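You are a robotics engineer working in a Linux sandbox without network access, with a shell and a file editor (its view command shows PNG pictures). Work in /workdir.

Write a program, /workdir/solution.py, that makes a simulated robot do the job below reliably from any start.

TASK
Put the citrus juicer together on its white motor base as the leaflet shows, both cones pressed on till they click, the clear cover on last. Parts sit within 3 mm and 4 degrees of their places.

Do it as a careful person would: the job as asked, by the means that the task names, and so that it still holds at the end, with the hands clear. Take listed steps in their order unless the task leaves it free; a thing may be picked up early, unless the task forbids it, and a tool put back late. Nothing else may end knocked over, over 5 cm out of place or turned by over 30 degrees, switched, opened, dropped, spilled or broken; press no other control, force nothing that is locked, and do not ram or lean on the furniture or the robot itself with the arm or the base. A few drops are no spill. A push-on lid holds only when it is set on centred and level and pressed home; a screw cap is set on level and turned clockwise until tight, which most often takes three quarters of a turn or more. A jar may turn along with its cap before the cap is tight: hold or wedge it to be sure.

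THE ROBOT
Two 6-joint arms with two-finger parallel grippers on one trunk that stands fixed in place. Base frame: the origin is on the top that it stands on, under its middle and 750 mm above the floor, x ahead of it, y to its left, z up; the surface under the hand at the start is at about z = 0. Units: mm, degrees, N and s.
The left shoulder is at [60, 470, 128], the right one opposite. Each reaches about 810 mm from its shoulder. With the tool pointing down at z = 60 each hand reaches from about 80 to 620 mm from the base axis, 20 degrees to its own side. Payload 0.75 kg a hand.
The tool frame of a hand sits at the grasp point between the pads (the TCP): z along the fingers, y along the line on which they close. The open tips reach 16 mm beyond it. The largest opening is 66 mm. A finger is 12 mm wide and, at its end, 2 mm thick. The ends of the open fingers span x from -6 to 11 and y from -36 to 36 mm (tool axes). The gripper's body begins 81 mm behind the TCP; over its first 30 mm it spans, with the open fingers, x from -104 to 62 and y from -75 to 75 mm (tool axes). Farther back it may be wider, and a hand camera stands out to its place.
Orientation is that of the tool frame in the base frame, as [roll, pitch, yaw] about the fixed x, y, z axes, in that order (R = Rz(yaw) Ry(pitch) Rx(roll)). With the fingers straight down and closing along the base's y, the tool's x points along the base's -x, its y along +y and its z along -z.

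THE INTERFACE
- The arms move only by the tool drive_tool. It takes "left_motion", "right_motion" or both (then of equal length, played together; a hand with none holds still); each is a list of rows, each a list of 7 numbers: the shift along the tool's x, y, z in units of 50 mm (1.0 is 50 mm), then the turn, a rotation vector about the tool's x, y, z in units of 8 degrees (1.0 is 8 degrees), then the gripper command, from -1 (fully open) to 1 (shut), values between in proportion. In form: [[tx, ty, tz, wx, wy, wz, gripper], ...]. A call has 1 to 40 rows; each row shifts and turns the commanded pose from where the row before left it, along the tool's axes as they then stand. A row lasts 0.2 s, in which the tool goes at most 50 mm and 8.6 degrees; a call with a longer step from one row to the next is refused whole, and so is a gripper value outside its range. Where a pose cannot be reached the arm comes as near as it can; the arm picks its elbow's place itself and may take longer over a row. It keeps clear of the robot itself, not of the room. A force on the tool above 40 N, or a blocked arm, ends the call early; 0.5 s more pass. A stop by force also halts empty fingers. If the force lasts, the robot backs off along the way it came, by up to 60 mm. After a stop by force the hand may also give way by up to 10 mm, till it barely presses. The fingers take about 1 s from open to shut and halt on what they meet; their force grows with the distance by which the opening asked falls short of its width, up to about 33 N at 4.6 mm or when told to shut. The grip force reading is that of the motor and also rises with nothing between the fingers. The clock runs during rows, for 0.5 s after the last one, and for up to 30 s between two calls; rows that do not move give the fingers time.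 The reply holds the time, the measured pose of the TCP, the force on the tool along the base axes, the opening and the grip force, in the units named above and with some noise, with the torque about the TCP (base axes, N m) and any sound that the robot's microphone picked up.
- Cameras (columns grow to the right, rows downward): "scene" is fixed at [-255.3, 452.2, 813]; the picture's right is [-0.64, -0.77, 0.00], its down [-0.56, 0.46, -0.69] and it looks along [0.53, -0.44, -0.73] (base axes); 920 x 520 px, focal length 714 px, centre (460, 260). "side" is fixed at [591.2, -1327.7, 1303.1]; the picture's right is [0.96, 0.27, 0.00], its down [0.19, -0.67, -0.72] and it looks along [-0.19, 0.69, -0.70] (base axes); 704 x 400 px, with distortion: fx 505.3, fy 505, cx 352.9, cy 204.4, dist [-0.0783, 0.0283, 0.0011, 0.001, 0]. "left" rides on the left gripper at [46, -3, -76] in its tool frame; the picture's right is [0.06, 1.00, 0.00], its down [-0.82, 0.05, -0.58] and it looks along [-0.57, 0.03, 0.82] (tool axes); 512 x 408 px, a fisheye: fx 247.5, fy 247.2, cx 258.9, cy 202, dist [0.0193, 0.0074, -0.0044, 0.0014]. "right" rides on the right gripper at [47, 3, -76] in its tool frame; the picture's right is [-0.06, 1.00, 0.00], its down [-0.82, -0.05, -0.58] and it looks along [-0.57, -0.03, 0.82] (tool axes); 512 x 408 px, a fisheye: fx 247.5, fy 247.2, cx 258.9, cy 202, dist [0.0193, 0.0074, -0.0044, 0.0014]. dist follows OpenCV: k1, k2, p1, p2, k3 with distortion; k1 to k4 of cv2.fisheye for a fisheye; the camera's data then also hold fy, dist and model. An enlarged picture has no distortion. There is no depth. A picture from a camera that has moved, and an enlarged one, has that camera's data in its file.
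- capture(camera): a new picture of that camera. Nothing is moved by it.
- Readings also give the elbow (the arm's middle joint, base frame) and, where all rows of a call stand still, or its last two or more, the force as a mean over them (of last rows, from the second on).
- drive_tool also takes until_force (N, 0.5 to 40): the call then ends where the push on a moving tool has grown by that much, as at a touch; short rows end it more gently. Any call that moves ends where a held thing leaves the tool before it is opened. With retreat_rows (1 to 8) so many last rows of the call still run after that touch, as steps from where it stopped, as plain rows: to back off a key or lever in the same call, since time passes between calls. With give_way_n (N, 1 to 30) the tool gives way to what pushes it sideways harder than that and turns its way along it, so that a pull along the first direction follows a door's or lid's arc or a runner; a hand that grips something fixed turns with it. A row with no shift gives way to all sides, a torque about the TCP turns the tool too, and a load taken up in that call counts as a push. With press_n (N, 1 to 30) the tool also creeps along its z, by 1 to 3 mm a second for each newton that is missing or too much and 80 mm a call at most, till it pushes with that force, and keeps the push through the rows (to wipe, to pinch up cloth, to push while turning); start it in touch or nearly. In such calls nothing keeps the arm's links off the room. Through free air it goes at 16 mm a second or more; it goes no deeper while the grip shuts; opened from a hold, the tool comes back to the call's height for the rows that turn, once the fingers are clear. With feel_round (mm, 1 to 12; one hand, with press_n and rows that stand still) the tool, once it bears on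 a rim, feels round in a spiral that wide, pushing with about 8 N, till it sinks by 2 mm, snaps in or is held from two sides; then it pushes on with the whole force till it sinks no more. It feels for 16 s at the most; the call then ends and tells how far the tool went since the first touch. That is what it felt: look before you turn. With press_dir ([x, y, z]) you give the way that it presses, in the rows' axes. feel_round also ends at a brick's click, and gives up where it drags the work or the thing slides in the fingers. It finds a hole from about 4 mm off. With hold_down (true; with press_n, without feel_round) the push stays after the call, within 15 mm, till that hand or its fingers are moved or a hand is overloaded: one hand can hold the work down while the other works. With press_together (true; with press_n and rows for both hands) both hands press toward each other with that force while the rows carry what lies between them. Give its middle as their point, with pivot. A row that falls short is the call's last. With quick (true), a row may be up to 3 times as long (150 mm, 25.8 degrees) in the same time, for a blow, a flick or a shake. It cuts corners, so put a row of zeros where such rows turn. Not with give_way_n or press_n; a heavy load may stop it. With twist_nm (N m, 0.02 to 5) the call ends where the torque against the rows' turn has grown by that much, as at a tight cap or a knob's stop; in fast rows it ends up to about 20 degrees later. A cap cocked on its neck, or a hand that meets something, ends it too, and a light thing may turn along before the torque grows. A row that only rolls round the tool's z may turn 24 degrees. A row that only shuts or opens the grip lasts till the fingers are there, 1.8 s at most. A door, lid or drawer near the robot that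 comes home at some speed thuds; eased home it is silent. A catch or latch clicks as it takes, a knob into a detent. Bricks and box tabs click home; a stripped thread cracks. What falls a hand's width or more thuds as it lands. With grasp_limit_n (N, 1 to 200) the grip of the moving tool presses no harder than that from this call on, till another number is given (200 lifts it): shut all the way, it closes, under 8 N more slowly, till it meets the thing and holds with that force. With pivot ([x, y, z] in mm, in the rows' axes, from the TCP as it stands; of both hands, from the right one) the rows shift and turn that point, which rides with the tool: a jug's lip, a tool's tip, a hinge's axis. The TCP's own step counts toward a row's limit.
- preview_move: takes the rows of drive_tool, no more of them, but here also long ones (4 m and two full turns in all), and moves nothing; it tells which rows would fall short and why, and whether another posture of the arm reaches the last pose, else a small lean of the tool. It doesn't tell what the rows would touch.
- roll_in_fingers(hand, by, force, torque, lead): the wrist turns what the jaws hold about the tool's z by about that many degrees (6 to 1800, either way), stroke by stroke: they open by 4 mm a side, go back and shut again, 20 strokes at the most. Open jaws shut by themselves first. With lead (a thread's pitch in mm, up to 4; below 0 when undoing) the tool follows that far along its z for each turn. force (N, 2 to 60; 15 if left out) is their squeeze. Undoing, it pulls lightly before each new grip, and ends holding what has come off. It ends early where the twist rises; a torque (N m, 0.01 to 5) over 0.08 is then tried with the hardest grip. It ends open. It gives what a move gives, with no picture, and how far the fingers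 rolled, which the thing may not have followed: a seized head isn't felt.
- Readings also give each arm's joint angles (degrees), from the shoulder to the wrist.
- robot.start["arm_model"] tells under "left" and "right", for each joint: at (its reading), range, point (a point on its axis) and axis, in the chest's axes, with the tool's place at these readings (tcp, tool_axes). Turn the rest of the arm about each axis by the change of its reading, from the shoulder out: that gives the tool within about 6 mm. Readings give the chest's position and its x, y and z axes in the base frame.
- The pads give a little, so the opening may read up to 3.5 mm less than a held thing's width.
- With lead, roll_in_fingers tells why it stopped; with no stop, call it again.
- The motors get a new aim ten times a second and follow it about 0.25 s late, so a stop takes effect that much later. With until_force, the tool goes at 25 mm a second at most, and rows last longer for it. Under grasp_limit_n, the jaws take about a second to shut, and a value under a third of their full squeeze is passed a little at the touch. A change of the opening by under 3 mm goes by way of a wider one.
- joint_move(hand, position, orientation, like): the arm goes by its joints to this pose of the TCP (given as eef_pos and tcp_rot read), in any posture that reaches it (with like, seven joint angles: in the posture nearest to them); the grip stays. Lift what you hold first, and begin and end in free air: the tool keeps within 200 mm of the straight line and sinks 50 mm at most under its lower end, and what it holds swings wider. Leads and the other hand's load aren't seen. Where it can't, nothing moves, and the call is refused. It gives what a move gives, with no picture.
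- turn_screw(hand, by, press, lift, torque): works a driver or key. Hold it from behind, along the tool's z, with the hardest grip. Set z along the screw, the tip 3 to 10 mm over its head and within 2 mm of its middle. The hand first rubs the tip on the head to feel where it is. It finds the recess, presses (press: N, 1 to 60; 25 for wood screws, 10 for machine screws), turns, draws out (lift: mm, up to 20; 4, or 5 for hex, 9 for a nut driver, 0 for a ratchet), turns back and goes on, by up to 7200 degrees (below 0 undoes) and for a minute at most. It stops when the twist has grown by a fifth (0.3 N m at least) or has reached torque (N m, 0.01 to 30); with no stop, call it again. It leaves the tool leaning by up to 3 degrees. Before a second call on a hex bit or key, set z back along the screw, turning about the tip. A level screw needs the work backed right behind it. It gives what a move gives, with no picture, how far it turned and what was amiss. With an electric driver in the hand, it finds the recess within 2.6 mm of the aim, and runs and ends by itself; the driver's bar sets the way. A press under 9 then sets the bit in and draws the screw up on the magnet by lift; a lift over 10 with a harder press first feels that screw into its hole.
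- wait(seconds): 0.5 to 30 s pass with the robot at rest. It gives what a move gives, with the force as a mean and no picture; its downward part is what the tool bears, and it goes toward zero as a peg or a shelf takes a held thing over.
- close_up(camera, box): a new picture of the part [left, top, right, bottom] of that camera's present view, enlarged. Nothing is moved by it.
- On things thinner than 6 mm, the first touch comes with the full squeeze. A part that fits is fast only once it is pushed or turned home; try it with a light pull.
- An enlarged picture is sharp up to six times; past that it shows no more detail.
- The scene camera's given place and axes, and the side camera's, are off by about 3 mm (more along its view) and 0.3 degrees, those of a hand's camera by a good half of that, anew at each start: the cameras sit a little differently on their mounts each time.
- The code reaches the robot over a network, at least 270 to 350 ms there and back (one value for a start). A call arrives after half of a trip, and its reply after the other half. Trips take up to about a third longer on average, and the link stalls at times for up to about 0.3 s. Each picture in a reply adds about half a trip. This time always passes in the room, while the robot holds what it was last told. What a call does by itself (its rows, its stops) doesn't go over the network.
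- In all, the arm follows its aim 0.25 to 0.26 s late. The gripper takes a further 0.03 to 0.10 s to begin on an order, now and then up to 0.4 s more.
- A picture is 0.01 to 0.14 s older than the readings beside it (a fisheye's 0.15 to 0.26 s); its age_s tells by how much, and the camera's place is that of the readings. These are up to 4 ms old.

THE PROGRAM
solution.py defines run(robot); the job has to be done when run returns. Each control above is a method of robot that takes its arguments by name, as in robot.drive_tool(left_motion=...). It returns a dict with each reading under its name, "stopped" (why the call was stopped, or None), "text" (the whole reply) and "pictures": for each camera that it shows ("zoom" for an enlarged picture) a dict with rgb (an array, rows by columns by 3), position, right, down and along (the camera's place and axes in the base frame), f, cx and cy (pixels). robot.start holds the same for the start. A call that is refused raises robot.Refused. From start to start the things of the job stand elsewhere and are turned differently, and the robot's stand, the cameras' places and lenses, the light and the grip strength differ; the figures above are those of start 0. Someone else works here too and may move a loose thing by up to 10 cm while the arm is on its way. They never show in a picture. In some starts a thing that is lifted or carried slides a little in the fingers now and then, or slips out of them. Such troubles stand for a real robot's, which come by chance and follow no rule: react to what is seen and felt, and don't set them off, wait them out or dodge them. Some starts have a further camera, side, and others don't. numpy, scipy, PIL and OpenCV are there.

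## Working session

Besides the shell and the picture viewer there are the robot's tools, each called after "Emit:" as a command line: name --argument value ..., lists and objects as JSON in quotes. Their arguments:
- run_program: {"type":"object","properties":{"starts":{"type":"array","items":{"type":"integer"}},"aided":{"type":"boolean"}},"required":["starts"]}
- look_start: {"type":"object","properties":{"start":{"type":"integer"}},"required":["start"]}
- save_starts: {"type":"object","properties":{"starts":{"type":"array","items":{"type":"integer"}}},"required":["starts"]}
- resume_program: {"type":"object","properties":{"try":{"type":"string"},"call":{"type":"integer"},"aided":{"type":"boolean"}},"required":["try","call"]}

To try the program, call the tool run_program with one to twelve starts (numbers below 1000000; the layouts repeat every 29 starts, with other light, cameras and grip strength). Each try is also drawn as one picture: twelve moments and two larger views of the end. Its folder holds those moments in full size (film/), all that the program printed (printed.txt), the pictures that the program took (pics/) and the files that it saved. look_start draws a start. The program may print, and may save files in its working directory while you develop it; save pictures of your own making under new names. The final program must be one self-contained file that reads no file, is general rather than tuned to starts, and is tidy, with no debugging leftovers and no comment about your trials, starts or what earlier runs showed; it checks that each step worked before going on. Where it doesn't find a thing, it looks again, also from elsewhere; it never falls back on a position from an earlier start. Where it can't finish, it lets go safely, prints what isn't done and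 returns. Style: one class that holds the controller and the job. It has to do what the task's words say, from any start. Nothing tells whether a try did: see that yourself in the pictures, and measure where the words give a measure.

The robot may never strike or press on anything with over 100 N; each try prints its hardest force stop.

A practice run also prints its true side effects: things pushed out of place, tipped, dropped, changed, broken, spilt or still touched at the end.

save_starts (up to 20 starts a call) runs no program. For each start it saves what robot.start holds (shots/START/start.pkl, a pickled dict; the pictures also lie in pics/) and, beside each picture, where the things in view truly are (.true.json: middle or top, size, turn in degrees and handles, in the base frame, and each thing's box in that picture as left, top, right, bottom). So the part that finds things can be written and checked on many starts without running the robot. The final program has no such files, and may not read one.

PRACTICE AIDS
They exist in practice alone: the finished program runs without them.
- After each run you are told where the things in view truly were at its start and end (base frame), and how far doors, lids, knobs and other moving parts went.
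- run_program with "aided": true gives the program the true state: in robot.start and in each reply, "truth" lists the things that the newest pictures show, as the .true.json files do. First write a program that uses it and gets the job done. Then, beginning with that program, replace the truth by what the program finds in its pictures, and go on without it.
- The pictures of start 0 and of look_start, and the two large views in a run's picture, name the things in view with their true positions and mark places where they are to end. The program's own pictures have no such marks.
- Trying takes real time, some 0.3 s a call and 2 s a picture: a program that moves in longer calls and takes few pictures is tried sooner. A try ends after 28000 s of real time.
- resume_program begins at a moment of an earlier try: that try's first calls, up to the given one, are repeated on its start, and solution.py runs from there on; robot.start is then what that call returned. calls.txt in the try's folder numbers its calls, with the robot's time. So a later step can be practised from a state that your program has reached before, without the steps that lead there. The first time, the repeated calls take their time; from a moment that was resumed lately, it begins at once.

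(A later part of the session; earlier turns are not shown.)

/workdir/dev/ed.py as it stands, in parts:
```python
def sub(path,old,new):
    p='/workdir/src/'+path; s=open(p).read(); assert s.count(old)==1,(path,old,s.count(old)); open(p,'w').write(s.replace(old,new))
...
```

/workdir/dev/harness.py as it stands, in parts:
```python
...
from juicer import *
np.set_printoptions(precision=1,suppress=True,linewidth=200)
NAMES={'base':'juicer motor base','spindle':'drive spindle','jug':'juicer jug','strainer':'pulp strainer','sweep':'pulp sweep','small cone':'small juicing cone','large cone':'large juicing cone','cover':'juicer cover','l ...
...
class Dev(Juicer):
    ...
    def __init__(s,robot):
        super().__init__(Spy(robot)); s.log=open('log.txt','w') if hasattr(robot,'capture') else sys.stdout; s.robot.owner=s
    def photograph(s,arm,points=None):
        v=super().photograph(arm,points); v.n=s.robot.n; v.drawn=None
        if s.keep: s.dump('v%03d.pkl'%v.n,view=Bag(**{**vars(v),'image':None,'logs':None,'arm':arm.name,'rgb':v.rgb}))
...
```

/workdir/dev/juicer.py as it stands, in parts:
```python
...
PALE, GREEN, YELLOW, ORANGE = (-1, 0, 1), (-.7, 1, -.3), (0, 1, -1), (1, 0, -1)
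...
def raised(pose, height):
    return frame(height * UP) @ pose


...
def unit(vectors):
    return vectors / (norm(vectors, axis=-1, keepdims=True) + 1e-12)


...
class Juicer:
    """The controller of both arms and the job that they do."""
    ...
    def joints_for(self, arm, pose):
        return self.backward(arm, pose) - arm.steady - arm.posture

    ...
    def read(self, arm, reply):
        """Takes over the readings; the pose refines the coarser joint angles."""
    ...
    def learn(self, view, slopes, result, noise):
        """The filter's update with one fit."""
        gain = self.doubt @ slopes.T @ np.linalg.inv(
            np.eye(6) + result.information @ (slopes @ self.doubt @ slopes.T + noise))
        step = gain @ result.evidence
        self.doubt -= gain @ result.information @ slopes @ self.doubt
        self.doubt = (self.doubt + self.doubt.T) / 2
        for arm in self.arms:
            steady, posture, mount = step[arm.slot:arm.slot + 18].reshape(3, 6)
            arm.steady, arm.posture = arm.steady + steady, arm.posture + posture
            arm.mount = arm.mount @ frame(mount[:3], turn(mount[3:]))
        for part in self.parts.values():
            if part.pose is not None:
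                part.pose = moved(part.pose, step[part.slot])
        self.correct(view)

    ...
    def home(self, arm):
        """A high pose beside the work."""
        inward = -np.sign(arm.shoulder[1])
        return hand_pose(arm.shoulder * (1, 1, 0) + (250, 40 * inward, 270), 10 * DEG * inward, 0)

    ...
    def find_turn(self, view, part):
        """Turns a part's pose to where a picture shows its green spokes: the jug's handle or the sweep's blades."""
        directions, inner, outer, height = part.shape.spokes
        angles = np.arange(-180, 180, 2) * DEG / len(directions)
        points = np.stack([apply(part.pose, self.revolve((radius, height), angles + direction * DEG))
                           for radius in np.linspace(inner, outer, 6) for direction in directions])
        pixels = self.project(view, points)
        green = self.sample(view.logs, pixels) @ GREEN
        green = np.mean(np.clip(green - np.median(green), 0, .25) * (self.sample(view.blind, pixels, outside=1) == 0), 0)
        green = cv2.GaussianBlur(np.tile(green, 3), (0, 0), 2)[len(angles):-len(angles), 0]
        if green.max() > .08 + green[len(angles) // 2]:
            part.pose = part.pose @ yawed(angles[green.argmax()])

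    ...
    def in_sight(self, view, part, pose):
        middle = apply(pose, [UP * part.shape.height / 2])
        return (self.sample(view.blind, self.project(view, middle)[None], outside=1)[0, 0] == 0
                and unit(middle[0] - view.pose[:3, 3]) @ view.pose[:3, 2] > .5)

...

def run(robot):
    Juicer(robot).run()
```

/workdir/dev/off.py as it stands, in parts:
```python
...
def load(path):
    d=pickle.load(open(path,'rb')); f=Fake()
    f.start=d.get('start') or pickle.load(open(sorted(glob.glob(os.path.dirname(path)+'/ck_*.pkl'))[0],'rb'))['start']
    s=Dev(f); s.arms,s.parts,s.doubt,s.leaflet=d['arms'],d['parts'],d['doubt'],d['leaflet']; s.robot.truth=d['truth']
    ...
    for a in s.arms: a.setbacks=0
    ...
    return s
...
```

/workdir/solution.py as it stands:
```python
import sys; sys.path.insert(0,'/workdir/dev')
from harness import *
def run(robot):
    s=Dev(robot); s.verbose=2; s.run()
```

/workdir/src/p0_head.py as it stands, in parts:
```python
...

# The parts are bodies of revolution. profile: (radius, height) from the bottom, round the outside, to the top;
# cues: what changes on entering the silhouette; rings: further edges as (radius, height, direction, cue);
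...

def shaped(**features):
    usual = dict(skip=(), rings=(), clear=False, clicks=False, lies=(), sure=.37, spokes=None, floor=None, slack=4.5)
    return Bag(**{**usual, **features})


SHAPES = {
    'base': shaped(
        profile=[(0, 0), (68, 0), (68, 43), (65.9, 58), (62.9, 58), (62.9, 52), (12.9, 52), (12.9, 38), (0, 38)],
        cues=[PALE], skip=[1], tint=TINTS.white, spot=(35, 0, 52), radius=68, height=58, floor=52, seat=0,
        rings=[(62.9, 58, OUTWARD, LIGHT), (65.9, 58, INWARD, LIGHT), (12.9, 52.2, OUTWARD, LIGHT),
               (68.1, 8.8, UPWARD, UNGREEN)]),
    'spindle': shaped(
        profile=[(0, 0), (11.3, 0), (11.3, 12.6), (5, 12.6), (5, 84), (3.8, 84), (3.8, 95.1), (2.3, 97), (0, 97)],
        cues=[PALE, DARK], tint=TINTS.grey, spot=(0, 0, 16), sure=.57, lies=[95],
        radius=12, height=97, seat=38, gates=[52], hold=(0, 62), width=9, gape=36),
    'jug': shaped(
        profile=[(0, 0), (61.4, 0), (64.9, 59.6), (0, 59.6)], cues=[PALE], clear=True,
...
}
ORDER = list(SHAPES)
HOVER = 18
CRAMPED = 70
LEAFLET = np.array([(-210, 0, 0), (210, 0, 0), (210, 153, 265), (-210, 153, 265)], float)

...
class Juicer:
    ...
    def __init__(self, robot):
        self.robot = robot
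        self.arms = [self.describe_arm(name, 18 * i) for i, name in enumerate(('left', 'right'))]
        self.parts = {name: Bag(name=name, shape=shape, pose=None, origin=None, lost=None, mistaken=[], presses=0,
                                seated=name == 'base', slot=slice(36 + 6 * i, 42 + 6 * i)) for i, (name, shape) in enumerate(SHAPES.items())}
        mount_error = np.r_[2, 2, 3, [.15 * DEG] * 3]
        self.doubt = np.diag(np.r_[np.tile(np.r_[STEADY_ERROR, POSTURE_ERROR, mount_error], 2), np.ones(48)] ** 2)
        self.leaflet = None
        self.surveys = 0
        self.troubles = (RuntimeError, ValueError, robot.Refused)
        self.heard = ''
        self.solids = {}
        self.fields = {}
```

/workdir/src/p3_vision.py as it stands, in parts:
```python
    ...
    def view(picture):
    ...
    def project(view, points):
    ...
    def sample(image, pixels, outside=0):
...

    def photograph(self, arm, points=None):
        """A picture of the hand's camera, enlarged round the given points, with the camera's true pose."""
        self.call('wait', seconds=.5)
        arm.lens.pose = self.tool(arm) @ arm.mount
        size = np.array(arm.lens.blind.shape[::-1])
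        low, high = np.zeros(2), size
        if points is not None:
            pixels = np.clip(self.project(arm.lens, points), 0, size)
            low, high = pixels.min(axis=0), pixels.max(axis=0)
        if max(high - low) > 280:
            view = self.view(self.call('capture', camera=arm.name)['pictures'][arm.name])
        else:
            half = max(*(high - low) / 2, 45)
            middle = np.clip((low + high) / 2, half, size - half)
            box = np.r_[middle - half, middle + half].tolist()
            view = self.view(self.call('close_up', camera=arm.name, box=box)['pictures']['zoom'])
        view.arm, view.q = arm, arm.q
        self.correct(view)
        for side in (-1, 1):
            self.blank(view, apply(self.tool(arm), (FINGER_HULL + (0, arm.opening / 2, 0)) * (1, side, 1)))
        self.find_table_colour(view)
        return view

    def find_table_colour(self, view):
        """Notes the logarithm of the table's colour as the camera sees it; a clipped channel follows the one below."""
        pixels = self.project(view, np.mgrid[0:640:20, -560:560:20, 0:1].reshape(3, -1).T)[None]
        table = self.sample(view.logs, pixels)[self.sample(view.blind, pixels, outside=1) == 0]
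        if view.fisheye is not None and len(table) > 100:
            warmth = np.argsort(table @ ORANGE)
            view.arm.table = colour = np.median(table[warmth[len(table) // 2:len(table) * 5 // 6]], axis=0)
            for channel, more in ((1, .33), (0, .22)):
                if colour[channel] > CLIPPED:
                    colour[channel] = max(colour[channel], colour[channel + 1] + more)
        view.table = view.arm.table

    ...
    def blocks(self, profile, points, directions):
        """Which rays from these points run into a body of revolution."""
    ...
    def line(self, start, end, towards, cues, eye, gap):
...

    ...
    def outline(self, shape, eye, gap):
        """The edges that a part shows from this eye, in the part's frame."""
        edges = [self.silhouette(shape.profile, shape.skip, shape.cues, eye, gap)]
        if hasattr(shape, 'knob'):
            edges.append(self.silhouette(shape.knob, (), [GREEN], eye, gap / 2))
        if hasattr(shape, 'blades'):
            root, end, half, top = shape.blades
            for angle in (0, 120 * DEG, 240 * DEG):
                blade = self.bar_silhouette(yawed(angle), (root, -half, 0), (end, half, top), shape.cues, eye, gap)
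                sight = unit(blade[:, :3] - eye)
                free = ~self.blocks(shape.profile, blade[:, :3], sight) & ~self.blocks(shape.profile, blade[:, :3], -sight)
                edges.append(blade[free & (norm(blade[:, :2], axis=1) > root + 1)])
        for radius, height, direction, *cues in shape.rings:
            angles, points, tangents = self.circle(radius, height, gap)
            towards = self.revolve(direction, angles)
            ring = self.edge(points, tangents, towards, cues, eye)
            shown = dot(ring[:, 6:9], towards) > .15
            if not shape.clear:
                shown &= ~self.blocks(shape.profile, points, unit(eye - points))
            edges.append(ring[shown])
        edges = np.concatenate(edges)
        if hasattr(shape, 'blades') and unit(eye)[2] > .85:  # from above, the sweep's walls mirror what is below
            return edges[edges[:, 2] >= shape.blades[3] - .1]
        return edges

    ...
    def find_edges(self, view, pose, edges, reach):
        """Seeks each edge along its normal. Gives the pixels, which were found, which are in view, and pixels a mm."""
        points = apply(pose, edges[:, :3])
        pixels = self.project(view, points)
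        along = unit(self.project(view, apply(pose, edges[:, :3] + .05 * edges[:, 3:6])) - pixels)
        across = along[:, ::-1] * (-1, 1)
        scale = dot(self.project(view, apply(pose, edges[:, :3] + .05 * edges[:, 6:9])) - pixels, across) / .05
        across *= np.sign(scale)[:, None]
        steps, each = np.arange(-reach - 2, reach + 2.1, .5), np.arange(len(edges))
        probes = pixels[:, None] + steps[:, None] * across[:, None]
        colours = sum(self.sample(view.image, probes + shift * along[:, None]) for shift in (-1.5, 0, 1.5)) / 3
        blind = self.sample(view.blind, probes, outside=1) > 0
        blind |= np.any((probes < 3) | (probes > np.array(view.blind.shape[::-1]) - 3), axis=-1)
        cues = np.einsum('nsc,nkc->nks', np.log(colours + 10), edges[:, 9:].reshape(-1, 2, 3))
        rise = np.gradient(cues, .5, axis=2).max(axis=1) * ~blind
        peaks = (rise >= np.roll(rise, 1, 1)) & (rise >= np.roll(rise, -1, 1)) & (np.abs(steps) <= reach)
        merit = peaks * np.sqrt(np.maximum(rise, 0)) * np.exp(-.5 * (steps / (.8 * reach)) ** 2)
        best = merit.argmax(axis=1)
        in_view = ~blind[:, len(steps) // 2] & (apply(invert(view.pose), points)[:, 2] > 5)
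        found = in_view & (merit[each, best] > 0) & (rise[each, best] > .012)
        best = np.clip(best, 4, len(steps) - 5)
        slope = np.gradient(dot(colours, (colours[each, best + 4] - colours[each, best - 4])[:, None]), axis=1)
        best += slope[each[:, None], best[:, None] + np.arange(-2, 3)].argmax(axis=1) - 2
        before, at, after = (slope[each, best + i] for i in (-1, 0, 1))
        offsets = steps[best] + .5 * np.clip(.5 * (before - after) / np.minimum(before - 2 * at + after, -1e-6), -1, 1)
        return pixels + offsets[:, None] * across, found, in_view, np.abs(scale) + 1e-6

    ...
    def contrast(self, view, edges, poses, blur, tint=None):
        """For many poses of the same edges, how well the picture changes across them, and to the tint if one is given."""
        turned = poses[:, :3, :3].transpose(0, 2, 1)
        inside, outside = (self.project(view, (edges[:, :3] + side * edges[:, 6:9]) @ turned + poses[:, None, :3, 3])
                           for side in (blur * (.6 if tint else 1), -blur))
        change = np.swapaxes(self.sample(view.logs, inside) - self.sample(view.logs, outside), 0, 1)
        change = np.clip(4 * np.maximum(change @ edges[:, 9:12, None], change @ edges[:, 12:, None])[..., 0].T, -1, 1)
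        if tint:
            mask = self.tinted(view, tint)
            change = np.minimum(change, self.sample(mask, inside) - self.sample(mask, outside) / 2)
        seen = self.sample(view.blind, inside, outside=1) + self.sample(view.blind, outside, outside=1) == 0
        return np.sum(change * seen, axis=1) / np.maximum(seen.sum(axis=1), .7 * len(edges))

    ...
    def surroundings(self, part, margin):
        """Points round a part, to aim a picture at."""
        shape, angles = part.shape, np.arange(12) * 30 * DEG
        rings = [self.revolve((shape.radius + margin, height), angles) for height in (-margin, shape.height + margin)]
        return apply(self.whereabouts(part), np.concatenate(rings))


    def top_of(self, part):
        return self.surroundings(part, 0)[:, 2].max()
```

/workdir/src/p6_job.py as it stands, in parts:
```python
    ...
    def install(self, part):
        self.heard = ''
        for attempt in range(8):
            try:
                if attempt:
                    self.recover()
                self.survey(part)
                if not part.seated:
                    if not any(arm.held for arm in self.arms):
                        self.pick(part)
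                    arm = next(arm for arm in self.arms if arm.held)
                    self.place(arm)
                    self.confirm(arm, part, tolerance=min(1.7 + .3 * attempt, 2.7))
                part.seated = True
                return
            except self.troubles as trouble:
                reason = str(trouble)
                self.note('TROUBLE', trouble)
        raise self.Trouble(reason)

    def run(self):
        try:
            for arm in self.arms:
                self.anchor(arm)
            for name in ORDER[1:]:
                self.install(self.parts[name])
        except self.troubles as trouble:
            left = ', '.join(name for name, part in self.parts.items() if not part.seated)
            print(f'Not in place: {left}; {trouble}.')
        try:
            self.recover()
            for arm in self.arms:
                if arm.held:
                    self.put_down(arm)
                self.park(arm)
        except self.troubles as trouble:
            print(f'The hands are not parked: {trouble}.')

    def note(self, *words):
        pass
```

View /workdir/runs/033_start62/film.png

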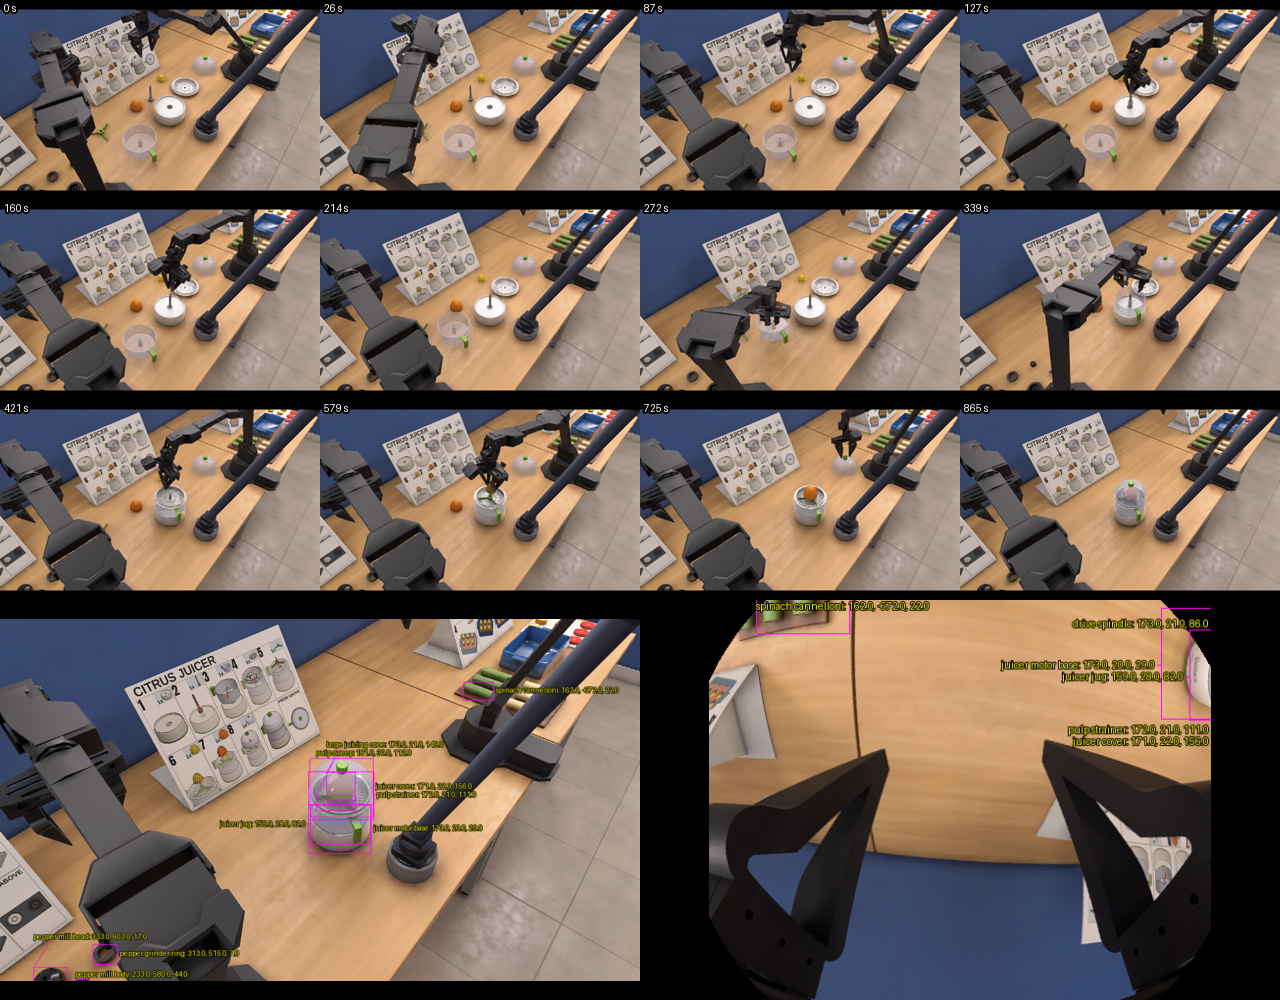

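View /workdir/start0/pics/000_scene.png

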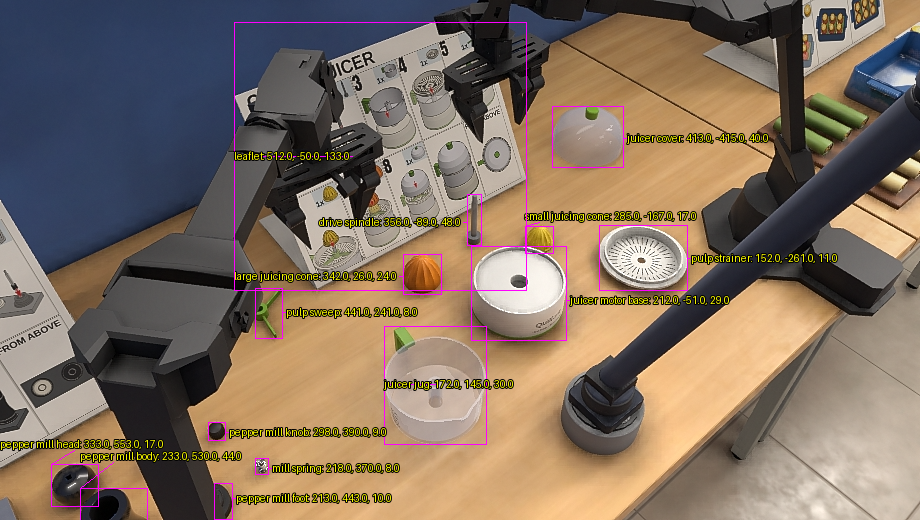

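```bash
cd /workdir; python3 - <<'E'
import json,glob
for s in range(29):
    T={}
    for f in glob.glob(f'shots/{s}/pics/*.true.json'):
        d=json.load(open(f))
        L=d if isinstance(d,list) else d.get('things',d)
        for t in L: T[t['name']]=t
    print(s,[(k.split()[-1],T[k]['yaw']) for k in ('juicer motor base','leaflet','juicer jug','pulp sweep','drive spindle','pulp strainer') if k in T],T['juicer motor base']['centre'])
print(T['juicer motor base'],T['juicer jug'])
E
ls pics | head -50
```

```text
0 [('base', -91.0), ('leaflet', -92.0), ('jug', 172.0), ('sweep', -65.0), ('spindle', 125.0), ('strainer', 89.0)] [212.0, -51.0, 29.0]
1 [('base', -89.0), ('leaflet', -86.0), ('jug', -177.0), ('sweep', -107.0), ('spindle', 58.0), ('strainer', -18.0)] [203.0, 18.0, 29.0]
2 [('base', 173.0), ('leaflet', -105.0), ('jug', -175.0), ('sweep', 52.0), ('spindle', 83.0), ('strainer', 90.0)] [204.0, -54.0, 29.0]
3 [('base', -87.0), ('leaflet', -93.0), ('jug', -176.0), ('sweep', 26.0), ('spindle', 71.0), ('strainer', -37.0)] [225.0, -37.0, 29.0]
4 [('base', 16.0), ('leaflet', -95.0), ('jug', -12.0), ('sweep', 50.0), ('spindle', 106.0), ('strainer', 89.0)] [173.0, 21.0, 29.0]
5 [('base', -88.0), ('leaflet', -101.0), ('jug', 175.0), ('sweep', 106.0), ('spindle', 78.0), ('strainer', 88.0)] [199.0, -58.0, 29.0]
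6 [('base', -90.0), ('leaflet', -100.0), ('jug', -67.0), ('sweep', -173.0), ('spindle', 115.0), ('strainer', 114.0)] [238.0, -56.0, 29.0]
7 [('base', -93.0), ('leaflet', -85.0), ('jug', 163.0), ('sweep', -19.0), ('spindle', 85.0), ('strainer', 138.0)] [215.0, -59.0, 29.0]
8 [('base', -91.0), ('leaflet', -88.0), ('jug', -180.0), ('sweep', -176.0), ('spindle', 95.0), ('strainer', -105.0)] [291.0, 18.0, 29.0]
9 [('base', 179.0), ('leaflet', -97.0), ('jug', 161.0), ('sweep', 82.0), ('spindle', 63.0), ('strainer', 101.0)] [206.0, -41.0, 29.0]
10 [('base', -86.0), ('leaflet', -98.0), ('jug', 178.0), ('sweep', -180.0), ('spindle', 82.0), ('strainer', 2.0)] [280.0, 4.0, 29.0]
11 [('base', -92.0), ('leaflet', -89.0), ('jug', -86.0), ('sweep', 108.0), ('spindle', 108.0), ('strainer', 44.0)] [260.0, 5.0, 29.0]
12 [('base', -175.0), ('leaflet', -91.0), ('jug', -172.0), ('sweep', 174.0), ('spindle', 105.0), ('strainer', 95.0)] [204.0, -60.0, 29.0]
13 [('base', -96.0), ('leaflet', -96.0), ('jug', 87.0), ('sweep', -36.0), ('spindle', 59.0), ('strainer', -53.0)] [217.0, -45.0, 29.0]
14 [('base', -85.0), ('leaflet', -94.0), ('jug', -174.0), ('sweep', -99.0), ('spindle', 58.0), ('strainer', 97.0)] [186.0, -2.0, 29.0]
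15 [('base', -83.0), ('leaflet', -93.0), ('jug', 177.0), ('sweep', -87.0), ('spindle', 54.0), ('strainer', 163.0)] [262.0, -67.0, 29.0]
16 [('base', 6.0), ('leaflet', -89.0), ('jug', -149.0), ('sweep', -90.0), ('spindle', 77.0), ('strainer', 69.0)] [258.0, -36.0, 29.0]
17 [('base', -90.0), ('leaflet', -98.0), ('jug', -172.0), ('sweep', 88.0), ('spindle', 88.0), ('strainer', 94.0)] [243.0, -45.0, 29.0]
18 [('base', -3.0), ('leaflet', -99.0), ('jug', -179.0), ('sweep', 94.0), ('spindle', 88.0), ('strainer', 100.0)] [241.0, -1.0, 29.0]
19 [('base', -95.0), ('leaflet', -89.0), ('jug', 172.0), ('sweep', -173.0), ('spindle', 84.0), ('strainer', 90.0)] [213.0, -64.0, 29.0]
20 [('base', -90.0), ('leaflet', -86.0), ('jug', 169.0), ('sweep', 65.0), ('spindle', 79.0), ('strainer', 91.0)] [224.0, -54.0, 29.0]
21 [('base', -91.0), ('leaflet', -80.0), ('jug', 166.0), ('sweep', 92.0), ('spindle', 73.0), ('strainer', 96.0)] [237.0, -53.0, 29.0]
22 [('base', 3.0), ('leaflet', -90.0), ('jug', 163.0), ('sweep', -62.0), ('spindle', 118.0), ('strainer', 84.0)] [189.0, -104.0, 29.0]
23 [('base', 83.0), ('leaflet', -90.0), ('jug', 170.0), ('sweep', 4.0), ('spindle', 108.0), ('strainer', 98.0)] [167.0, -41.0, 29.0]
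24 [('base', -91.0), ('leaflet', -98.0), ('jug', 169.0), ('sweep', 54.0), ('spindle', 118.0), ('strainer', 73.0)] [273.0, -4.0, 29.0]
25 [('base', -96.0), ('jug', -166.0), ('sweep', -94.0), ('spindle', 69.0), ('strainer', -103.0)] [252.0, -12.0, 29.0]
26 [('base', -85.0), ('leaflet', -94.0), ('jug', 175.0), ('sweep', 96.0), ('spindle', 112.0), ('strainer', 86.0)] [206.0, -37.0, 29.0]
27 [('base', -90.0), ('jug', 29.0), ('sweep', -2.0), ('spindle', 82.0), ('strainer', 92.0)] [247.0, 71.0, 29.0]
28 [('base', -79.0), ('leaflet', -96.0), ('jug', -145.0), ('sweep', -75.0), ('spindle', 83.0), ('strainer', -176.0)] [222.0, -77.0, 29.0]
{'name': 'juicer motor base', 'centre': [222.0, -77.0, 29.0], 'size': [136.0, 136.0, 58.0], 'yaw': -79.0, 'tilt': 0, 'foot_top_z': [0.0, 58.0], 'box': [6, -75, 182, 97]} {'name': 'juicer jug', 'centre': [151.0, 147.0, 30.0], 'size': [161.0, 129.0, 60.0], 'yaw': -145.0, 'tilt': 0, 'foot_top_z': [0.0, 60.0], 'box': [207, -86, 393, 13]}
b.png
g_base.png
g_cover.png
g_jug.png
g_large.png
g_small.png
g_spindle.png
g_strainer.png
g_sweep.png
m.png
r.png
scenes_0.png
scenes_12.png
scenes_18.png
scenes_24.png
scenes_6.png
```

```bash
cd /workdir; cat build.sh; cat dev/ed.py; python3 - <<'E'
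import sys; sys.path.insert(0,'dev')
from ed import *
s=open('src/p0_head.py').read()
a=s.index('# The parts are bodies of revolution.'); b=s.index("    usual = dict(")
s=s[:a]+'''
def shaped(**features):
    """Describes a part as a body of revolution, in a frame at the middle of its bottom.

    Form      profile: (radius, height) from the bottom, round the outside, to the top; body: the same for a hollow
              part; knob: a profile on top; blades: (root, end, half width, height); floor: height of a hollow in which
              a dropped part may land; lies: the tilts at which it rests when it has fallen over.
    Looks     cues: what changes on entering the silhouette; skip: corners of the profile that do not show;
              rings: further edges as (radius, height, direction, cues...); spot: a point that has the tint;
              spokes: green features that show its turn, as (directions, inner radius, outer radius, height);
              sure: the agreement with the pictures at which it counts as found.
    Handling  hold: (radius, height) of the fingertips on it; width: the opening then; gape: the opening with which the
              fingers come; seat: height of its bottom in the finished juicer; gates: heights at which it has to be
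              centred on the way there; slack: how far from the axis it may be let go; clicks: it has to be pressed on.
    """
'''+s[b:]
s=s.replace("""ORDER = list(SHAPES)
HOVER = 18
CRAMPED = 70
""","""HOVER = 18  # how far above the other parts a hand or its load comes to a halt
CRAMPED = 70  # the cost from which a posture is of no use
""")
s=s.replace("LEAFLET = np.array([(-210, 0, 0), (210, 0, 0), (210, 153, 265), (-210, 153, 265)], float)","LEAFLET = np.array([(-210, 0, 0), (210, 0, 0), (210, 153, 265), (-210, 153, 265)], float)  # its corners")
s=s.replace("SHAPES = {\n","# The parts, in the order of the leaflet.\nSHAPES = {\n")
s=s.replace("""        self.parts = {name: Bag(name=name, shape=shape, pose=None, origin=None, lost=None, mistaken=[], presses=0,
                                seated=name == 'base', slot=slice(36 + 6 * i, 42 + 6 * i)) for i, (name, shape) in enumerate(SHAPES.items())}
        mount_error""","""        self.parts = {name: Bag(name=name, shape=shape, slot=slice(36 + 6 * i, 42 + 6 * i), seated=name == 'base',
                                pose=None, origin=None, lost=None, mistaken=[], presses=0)
                      for i, (name, shape) in enumerate(SHAPES.items())}
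        # The filter's unknowns: each arm's two kinds of joint errors and its camera's mount, then the parts' poses.
        mount_error""")
open('src/p0_head.py','w').write(s)
sub('p6_job.py',"""            for name in ORDER[1:]:
                self.install(self.parts[name])""","""            for part in self.parts.values():
                if not part.seated:
                    self.install(part)""")
sub('p6_job.py',"""                reason = str(trouble)
                self.note('TROUBLE', trouble)
        raise self.Trouble(reason)
""","""                print(f'Setback with the {part.name}: {trouble}.')
        raise self.Trouble(f'the {part.name} could not be put on')
""")
sub('p6_job.py',"""
    def note(self, *words):
        pass
""","")
E
./build.sh; awk 'length>120{print FILENAME": "FNR": "$0}' src/*.py; python3 - <<'E'
L=open('/workdir/dev/juicer.py').read().split('\n')
c=[i for i,l in enumerate(L) if l.startswith('class ')][0]
for i in range(c,len(L)-2):
    if L[i]=='' and L[i+1]=='': print('double blank',i+1,L[i+2])
    if L[i].strip() and (L[i+1].startswith('    def ') and not L[i].startswith('    @') or L[i+1].startswith(('    @','    # ---'))): print('no blank',i+1,L[i+1])
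E
```

```text
#!/bin/sh
cd /workdir/src && cat p[0-9]*.py > /workdir/dev/juicer.py
def sub(path,old,new):
    p='/workdir/src/'+path; s=open(p).read(); assert s.count(old)==1,(path,old,s.count(old)); open(p,'w').write(s.replace(old,new))
def method(path,name,new):
    """replaces a method (with its decorator)"""
    import re
    p='/workdir/src/'+path; s=open(p).read()
    m=re.search(r'(    @staticmethod\n)?    def %s\(.*?(?=\n    @staticmethod\n|\n    def |\n    # ----|\Z)'%name,s,re.S); assert m,name
    open(p,'w').write(s[:m.start()]+new.strip('\n')+'\n'+s[m.end():])
src/p3_vision.py: 162:                     start, end, outward = (self.revolve(v, angle)[0] for v in (corners[i], corners[i] + sides[i], after))
src/p3_vision.py: 190:                 free = ~self.blocks(shape.profile, blade[:, :3], sight) & ~self.blocks(shape.profile, blade[:, :3], -sight)
src/p3_vision.py: 283:         """For many poses of the same edges, how well the picture changes across them, and to the tint if one is given."""
src/p4_plan.py: 127:             poses = [raised(start, lift)] * (lift > 25) + [self.home(arm)] * by_home + [raised(goal, drop)] * (drop > 25)
src/p5_search.py: 116:         green = np.mean(np.clip(green - np.median(green), 0, .25) * (self.sample(view.blind, pixels, outside=1) == 0), 0)
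double blank 793     def top_of(self, part):
no blank 796     # ---------------------------------------------------------------- planning
double blank 942     # ---------------------------------------------------------------- searching
```

```bash
cd /workdir; python3 - <<'E'
import sys; sys.path.insert(0,'dev')
from ed import *
sub('p3_vision.py',"""                    start, end, outward = (self.revolve(v, angle)[0] for v in (corners[i], corners[i] + sides[i], after))
                    edges.append(self.line(start, end, -outward, cues, eye, gap))
        edges = np.concatenate(edges)
        beside, sight = edges[:, :3] - .4 * edges[:, 6:9], unit(edges[:, :3] - eye)
        return edges[~self.blocks(profile, beside, sight) & ~self.blocks(profile, beside, -sight)]
""","""                    start, side, outward = (self.revolve(v, angle)[0] for v in (corners[i], sides[i], after))
                    edges.append(self.line(start, start + side, -outward, cues, eye, gap))
        edges = np.concatenate(edges)
        return edges[self.stands_out(profile, edges[:, :3] - .4 * edges[:, 6:9], unit(edges[:, :3] - eye))]
""")
sub('p3_vision.py',"""    @staticmethod
    def revolve(""","""    def stands_out(self, profile, points, sight):
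        \"\"\"Which points have the body neither before nor behind them.\"\"\"
        return ~self.blocks(profile, points, sight) & ~self.blocks(profile, points, -sight)

    @staticmethod
    def revolve(""")
sub('p3_vision.py',"""                sight = unit(blade[:, :3] - eye)
                free = ~self.blocks(shape.profile, blade[:, :3], sight) & ~self.blocks(shape.profile, blade[:, :3], -sight)
""","""                free = self.stands_out(shape.profile, blade[:, :3], unit(blade[:, :3] - eye))
""")
sub('p3_vision.py','"""For many poses of the same edges, how well the picture changes across them, and to the tint if one is given."""','"""For many poses of the same edges, how well the picture changes across them, and to the tint if given."""')
sub('p3_vision.py',"""np.concatenate(rings))


    def top_of(self, part):
        return self.surroundings(part, 0)[:, 2].max()
""","""np.concatenate(rings))

    def top_of(self, part):
        return self.surroundings(part, 0)[:, 2].max()

""")
sub('p4_plan.py',"""            poses = [raised(start, lift)] * (lift > 25) + [self.home(arm)] * by_home + [raised(goal, drop)] * (drop > 25)
            stations = [self.joints_for(arm, pose) for pose in poses + [goal]]
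""","""            poses = (raised(start, lift), self.home(arm), raised(goal, drop), goal)
            used = (lift > 25, by_home, drop > 25, True)
            stations = [self.joints_for(arm, pose) for pose in itertools.compress(poses, used)]
""")
sub('p5_search.py',"""        green = self.sample(view.logs, pixels) @ GREEN
        green = np.mean(np.clip(green - np.median(green), 0, .25) * (self.sample(view.blind, pixels, outside=1) == 0), 0)
""","""        green = self.sample(view.logs, pixels) @ GREEN
        green = np.mean(np.clip(green - np.median(green), 0, .25) * self.shows(view, pixels), axis=0)
""")
sub('p3_vision.py',"""    def photograph(self""","""    def shows(self, view, pixels):
        \"\"\"Which pixels lie in the picture and are not covered by the hand or the leaflet.\"\"\"
        return self.sample(view.blind, pixels, outside=1) == 0

    def photograph(self""")
sub('p3_vision.py',"[self.sample(view.blind, pixels, outside=1) == 0]","[self.shows(view, pixels)]")
sub('p3_vision.py',"blind = self.sample(view.blind, probes, outside=1) > 0","blind = ~self.shows(view, probes)")
sub('p3_vision.py',"seen = self.sample(view.blind, inside, outside=1) + self.sample(view.blind, outside, outside=1) == 0","seen = self.shows(view, inside) & self.shows(view, outside)")
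sub('p5_search.py',"return (self.sample(view.blind, self.project(view, middle)[None], outside=1)[0, 0] == 0","return (self.shows(view, self.project(view, middle)[None])[0, 0]")
sub('p6_job.py',"(self.sample(view.blind, pixels, outside=1) == 0)","self.shows(view, pixels)")
for f in ('p4_plan.py','p5_search.py'):
    s=open('src/'+f).read(); open('src/'+f,'w').write(s.strip('\n')+'\n\n')
for f in ('p6_job.py',):
    s=open('src/'+f).read(); open('src/'+f,'w').write(s.strip('\n')+'\n')
open('src/p9_tail.py','w').write('\n\ndef run(robot):\n    Juicer(robot).run()\n')
E
./build.sh; awk 'length>120{print FILENAME": "FNR": "$0}' src/*.py; python3 - <<'E'
import ast
L=open('/workdir/dev/juicer.py').read().split('\n')
c=[i for i,l in enumerate(L) if l.startswith('class ')][0]
for i in range(c,len(L)-2):
    if L[i]=='' and L[i+1]=='': print('double blank',i+1,L[i+2])
    if L[i].strip() and (L[i+1].startswith('    def ') and not L[i].startswith('    @') or L[i+1].startswith(('    @','    # ---'))): print('no blank',i+1,L[i+1])
src='\n'.join(L); T=ast.parse(src)
import re
nodoc=[]
for n in ast.walk(T):
    if isinstance(n,ast.FunctionDef):
        if len(re.findall(r'\b%s\b'%n.name,src))<2: print('unused',n.name)
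        if not ast.get_docstring(n): nodoc.append((n.name,n.end_lineno-n.lineno))
        names=[x for x in ast.walk(n) if isinstance(x,ast.Name)]
        st={x.id for x in names if isinstance(x.ctx,ast.Store)}|{a.arg for a in n.args.args}; ld={x.id for x in names if isinstance(x.ctx,ast.Load)}
        if st-ld-{'_','self'}: print('unused var',n.name,st-ld)
for n in T.body:
    if isinstance(n,ast.Assign):
        for x in ast.walk(n.targets[0]):
            if isinstance(x,ast.Name) and len(re.findall(r'\b%s\b'%x.id,src))<2: print('unused const',x.id)
print(nodoc); print(len(L))
E
grep -n "view.q" dev/juicer.py
```

```text
double blank 1449 def run(robot):
unused __init__
[('turn', 1), ('unturn', 1), ('frame', 3), ('frames', 3), ('yawed', 1), ('invert', 1), ('apply', 1), ('between', 1), ('raised', 1), ('levelled', 1), ('unit', 1), ('dot', 1), ('run', 1), ('__init__', 14), ('describe_arm', 13), ('jacobian', 2), ('joints_for', 1), ('call', 6), ('eased', 2), ('clicked', 1), ('set_opening', 4), ('view', 9), ('project', 8), ('rays', 6), ('sample', 3), ('revolve', 2), ('circle', 2), ('line', 3), ('silhouette', 17), ('whereabouts', 4), ('top_of', 1), ('stack_top', 1), ('steepness', 1), ('in_sight', 3), ('forget', 4), ('inspect', 1), ('holding', 1), ('near_seat', 2), ('park', 2), ('install', 17), ('run', 17), ('edges_at', 1), ('guess', 4), ('merit', 1), ('promise', 3), ('goal', 1), ('goal', 1)]
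1453
472:        view.arm, view.q = arm, arm.q
512:        kept = np.exp(-norm(view.q - arm.last_look) / (60 * DEG))
513:        arm.posture, arm.last_look = arm.posture * kept, view.q
517:        view.pose = self.tool(arm, view.q) @ arm.mount
744:            slopes[:, arm.slot:arm.slot + 12] = np.tile(-self.jacobian(arm, view.q + arm.steady, origin), 2)
769:        tool, eye = self.tool(arm, view.q), arm.mount[:3, 3]
1195:        tool = self.tool(arm, view.q)
```

```bash
cd /workdir; cat > dev/doc.py <<'E'
import sys,re,glob
DOC={
'turn':'The rotation matrix of a rotation vector.',
'between':'The step that takes one pose to another, as moved takes it.',
'levelled':'The pose set upright and at this height.',
'describe_arm':"An arm's dimensions and all that is known of its state.",
'jacobian':'How a point of the tool shifts, and how the tool turns, with each joint.',
'joints_for':'The readings at which the tool truly has this pose.',
'call':'Calls one of the robot\'s controls, and keeps its readings and what was heard.',
'view':'A picture with its camera; blind marks the black parts of the hand and of the lens.',
'project':'The pixels at which points show.',
'rays':'The directions in which pixels look.',
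'sample':"An image's values between its pixels.",
'silhouette':'The edges that part a body of revolution from its background.',
'whereabouts':"A part's pose, standing or held, or None if it is not known.",
'forget':'Gives up a part\'s place; with a seated part that of the whole juicer.',
'install':'Puts one part on; after a setback it draws back, looks again and starts anew.',
'holding':'Whether the opening still fits the part that was gripped.',
'inspect':'Measures a standing part in an enlarged picture.',
}
for f in glob.glob('/workdir/src/p*.py'):
    s=open(f).read()
    for k,d in DOC.items():
        s=re.sub(r'^( *)(def %s\(.*\):\n)(?! *""")'%k,lambda m:m[1]+m[2]+m[1]+'    """'+d+'"""\n',s,flags=re.M)
    open(f,'w').write(s)
E
python3 dev/doc.py; ./build.sh; python3 - <<'E'
p='/workdir/dev/harness.py'; s=open(p).read()
s=s.replace("np.set_printoptions(","ORDER=list(SHAPES)\nnp.set_printoptions(",1)
s=s.replace("s.robot.owner=s\n","s.robot.owner=s\n        juicer.print=lambda t: s.note('TROUBLE',sys.exc_info()[1]) if t.startswith('Setback') else print(t)\n",1)
s=s.replace("if name not in('capture','close_up')","if name not in('capture','close_up')")
open(p,'w').write(s)
E
cd dev; OMP_NUM_THREADS=1 python3 t_cand.py 033 2>&1 | tail -8; cd ..; cp dev/juicer.py solution.py; sed -n 1,125p solution.py
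```

```text
033_start58 co 88/ 0 ju 52/ 0 st 67/31 ba 59/ 0 la 74/ 0 sm 69/ 0 sp 83/46 sw 74/ 0
033_start62 co 86/ 0 ju 53/ 0 st 68/ 0 ba 61/ 0 la 83/ 0 sm 67/ 0 sp 77/47 sw 71/ 0
033_start64 co 86/ 0 ju 61/ 0 st 65/27 ba 63/ 0 la 80/ 0 sm 64/ 0 sp 85/45 sw 71/ 0
033_start68 co 94/ 0 ju 56/ 0 st 68/ 0 ba 62/ 0 la 87/ 0 sm 66/ 0 sp 83/44 sw 57/ 0
033_start69 co 87/24 ju 54/ 0 st 65/ 0 ba 62/ 0 la 82/ 0 sm 65/ 0 sp 59/43 sw 60/ 0
033_start70 co 71/ 0 ju 53/ 0 st 57/ 0 ba 49/ 0 la 73/ 0 sm 55/ 0 sp 76/47 sw 62/ 0
"""Puts the citrus juicer together on its motor base.

Each part is measured by fitting its outline to the pictures of the hand cameras. The same fits feed a Kalman
filter that learns how far the hands truly are from their readings. Lengths are in mm, angles in radians.
"""
import itertools
from types import SimpleNamespace as Bag

import cv2
import numpy as np
from numpy.linalg import norm
from scipy.spatial.transform import Rotation

DEG = np.pi / 180
UP = np.array([0., 0., 1.])

# Colour cues: weights on log red, green and blue that rise where an edge is crossed in the given direction.
PALE, GREEN, YELLOW, ORANGE = (-1, 0, 1), (-.7, 1, -.3), (0, 1, -1), (1, 0, -1)
LIGHT, DARK, UNGREEN = (.6, .6, .6), (-.6, -.6, -.6), (.7, -1, .3)
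INWARD, OUTWARD, UPWARD = (-1, 0), (1, 0), (0, 1)

# Tints: how a colour differs from the table's in log red over green, log blue over green and log green.
TINTS = Bag(white=(-.19, .3, .35), grey=(-.1, .25, -.4), clear=(-.09, .22, 0), green=(-.42, -.43, .05),
            yellow=(-.07, -.66, .15), orange=(.25, -.48, -.17))
CLIPPED = np.log(258)


def shaped(**features):
    """Describes a part as a body of revolution, in a frame at the middle of its bottom.

    Form      profile: (radius, height) from the bottom, round the outside, to the top; body: the same for a hollow
              part; knob: a profile on top; blades: (root, end, half width, height); floor: height of a hollow in which
              a dropped part may land; lies: the tilts at which it rests when it has fallen over.
    Looks     cues: what changes on entering the silhouette; skip: corners of the profile that do not show;
              rings: further edges as (radius, height, direction, cues...); spot: a point that has the tint;
              spokes: green features that show its turn, as (directions, inner radius, outer radius, height);
              sure: the agreement with the pictures at which it counts as found.
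    Handling  hold: (radius, height) of the fingertips on it; width: the opening then; gape: the opening with which the
              fingers come; seat: height of its bottom in the finished juicer; gates: heights at which it has to be
              centred on the way there; slack: how far from the axis it may be let go; clicks: it has to be pressed on.
    """
    usual = dict(skip=(), rings=(), clear=False, clicks=False, lies=(), sure=.37, spokes=None, floor=None, slack=4.5)
    return Bag(**{**usual, **features})


# The parts, in the order of the leaflet.
SHAPES = {
    'base': shaped(
        profile=[(0, 0), (68, 0), (68, 43), (65.9, 58), (62.9, 58), (62.9, 52), (12.9, 52), (12.9, 38), (0, 38)],
        cues=[PALE], skip=[1], tint=TINTS.white, spot=(35, 0, 52), radius=68, height=58, floor=52, seat=0,
        rings=[(62.9, 58, OUTWARD, LIGHT), (65.9, 58, INWARD, LIGHT), (12.9, 52.2, OUTWARD, LIGHT),
               (68.1, 8.8, UPWARD, UNGREEN)]),
    'spindle': shaped(
        profile=[(0, 0), (11.3, 0), (11.3, 12.6), (5, 12.6), (5, 84), (3.8, 84), (3.8, 95.1), (2.3, 97), (0, 97)],
        cues=[PALE, DARK], tint=TINTS.grey, spot=(0, 0, 16), sure=.57, lies=[95],
        radius=12, height=97, seat=38, gates=[52], hold=(0, 62), width=9, gape=36),
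    'jug': shaped(
        profile=[(0, 0), (61.4, 0), (64.9, 59.6), (0, 59.6)], cues=[PALE], clear=True,
        rings=[(9.55, 47.5, INWARD, LIGHT), (6.1, 47.5, OUTWARD, LIGHT), (61.95, 59.6, OUTWARD, LIGHT)],
        body=[(0, 0), (61.4, 0), (65, 30), (65, 60), (62, 60), (58.5, 3), (9.5, 3), (9.5, 47.5), (0, 47.5)],
        tint=TINTS.clear, spot=(30, 0, 3), spokes=([180], 70, 90, 58),
        radius=65, height=60, floor=3, seat=52, gates=[135, 122, 58], hold=(0, 28), width=18.5, gape=44),
    'strainer': shaped(
        profile=[(6.4, 0), (60, 0), (60, 12), (67.5, 12.2), (67.5, 16), (60.3, 16), (60.3, 22), (57.4, 22),
                 (57.4, 4.2), (6.4, 4.2)], cues=[PALE], skip=[0, 1, 9], tint=TINTS.white, spot=(-61, 0, 18),
        rings=[(57.4, 22, OUTWARD, LIGHT), (60.3, 22, INWARD, LIGHT), (6.4, 4.3, OUTWARD, LIGHT)],
        radius=68, height=22, floor=4.2, seat=99.7, gates=[135, 122, 112], hold=(62.5, 8.5), width=10, gape=26),
    'sweep': shaped(
        profile=[(5.6, 0), (11, 0), (11, 15), (5.6, 15)], cues=[GREEN], skip=[0, 3], blades=(11, 51, 1.5, 9.5),
        rings=[(5.6, 15, OUTWARD, LIGHT, GREEN)], tint=TINTS.green, spot=(8.5, 0, 15),
        spokes=([0, 120, 240], 18, 46, 6),
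        radius=51, height=15, seat=104, gates=[135, 122], hold=(1.5, 5.5), width=21, gape=36),
    'small cone': shaped(
        profile=[(0, 0), (23, 0), (23, 2.6), (20, 2.6), (20, 12.5), (16.8, 21), (12.4, 27.4), (8, 31.2), (3, 34),
                 (0, 34)], cues=[YELLOW], tint=TINTS.yellow, spot=(0, 0, 20), clicks=True, lies=[115],
        radius=23, height=34, seat=122, gates=[135], hold=(0, 6.5), width=38.5, gape=60),
    'large cone': shaped(
        profile=[(0, 0), (29, 0), (29, 11), (25.3, 24.6), (21.7, 31.7), (15.9, 39.1), (7, 46), (3, 48), (0, 48)],
        cues=[ORANGE], tint=TINTS.orange, spot=(0, 0, 28), clicks=True, lies=[120],
        radius=29, height=48, seat=124.7, gates=[138, 134], hold=(0, 4.5), width=55, gape=66),
    'cover': shaped(
        profile=[(0, 0), (65, 0), (64.5, 23.4), (57.5, 45.6), (49, 52.5), (30, 60.5), (11, 64), (0, 64)],
        cues=[PALE], clear=True, knob=[(0, 64), (11, 64.2), (12, 78), (10.5, 80), (0, 80)],
        tint=TINTS.green, spot=(0, 0, 76), sure=.48,
        radius=65, height=80, seat=116, slack=.9, gates=[122], hold=(0, 67), width=22, gape=46),
}
HOVER = 18  # how far above the other parts a hand or its load comes to a halt
CRAMPED = 70  # the cost from which a posture is of no use
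LEAFLET = np.array([(-210, 0, 0), (210, 0, 0), (210, 153, 265), (-210, 153, 265)], float)  # its corners

# The hand, in tool axes; a finger's y counts from half the opening.
FINGERTIP = np.array([3.8, 0, 16])
FINGER_EDGE = np.array([(-14.3, 3.66, -20), (-1.14, 0, 16), (8.78, 0, 16), (8.78, 1.53, 16), (11.83, 9.11, 0)])
FINGER_HULL = np.array([(-1.2, 0, 16), (8.8, 0, 16), (8.8, 1.6, 16), (-1.2, 1.6, 16), (-26, 7, -52), (20, 7, -45),
                        (22, 36, -45), (-26, 36, -52)])

# The six joints of an arm: their places in the readings, half the band in which friction holds them still,
# their stiffness in N mm a radian, and the spread of their steady and of their posture-bound reading errors.
JOINTS = [0, 1, 3, 4, 5, 6]
PLAY = np.array([.15, .95, .36, .2, .26, .17]) * DEG
STIFFNESS = np.array([43, 265, 227, 10.4, 37, 10.4]) * 1000
STEADY_ERROR = np.array([1.2, .7, .7, 2.5, 1.2, 3]) * DEG
POSTURE_ERROR = np.array([.04, .05, .06, .15, .12, .3]) * DEG


def turn(vector):
    """The rotation matrix of a rotation vector."""
    return cv2.Rodrigues(np.asarray(vector, float))[0]


def unturn(rotation):
    return Rotation.from_matrix(rotation).as_rotvec()


def frame(position=(0, 0, 0), rotation=np.eye(3)):
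    pose = np.eye(4)
    pose[:3, :3], pose[:3, 3] = rotation, position
    return pose


def frames(positions, turns):
    poses = np.tile(np.eye(4), (len(positions), 1, 1))
    poses[:, :3, 3], poses[:, :3, :3] = positions, Rotation.from_rotvec(turns).as_matrix()
    return poses
```

```bash
cd /workdir; cp solution.py bak/solution_v1.py; cp -r src bak/src_ctx7b
```

```text
(no output)
```

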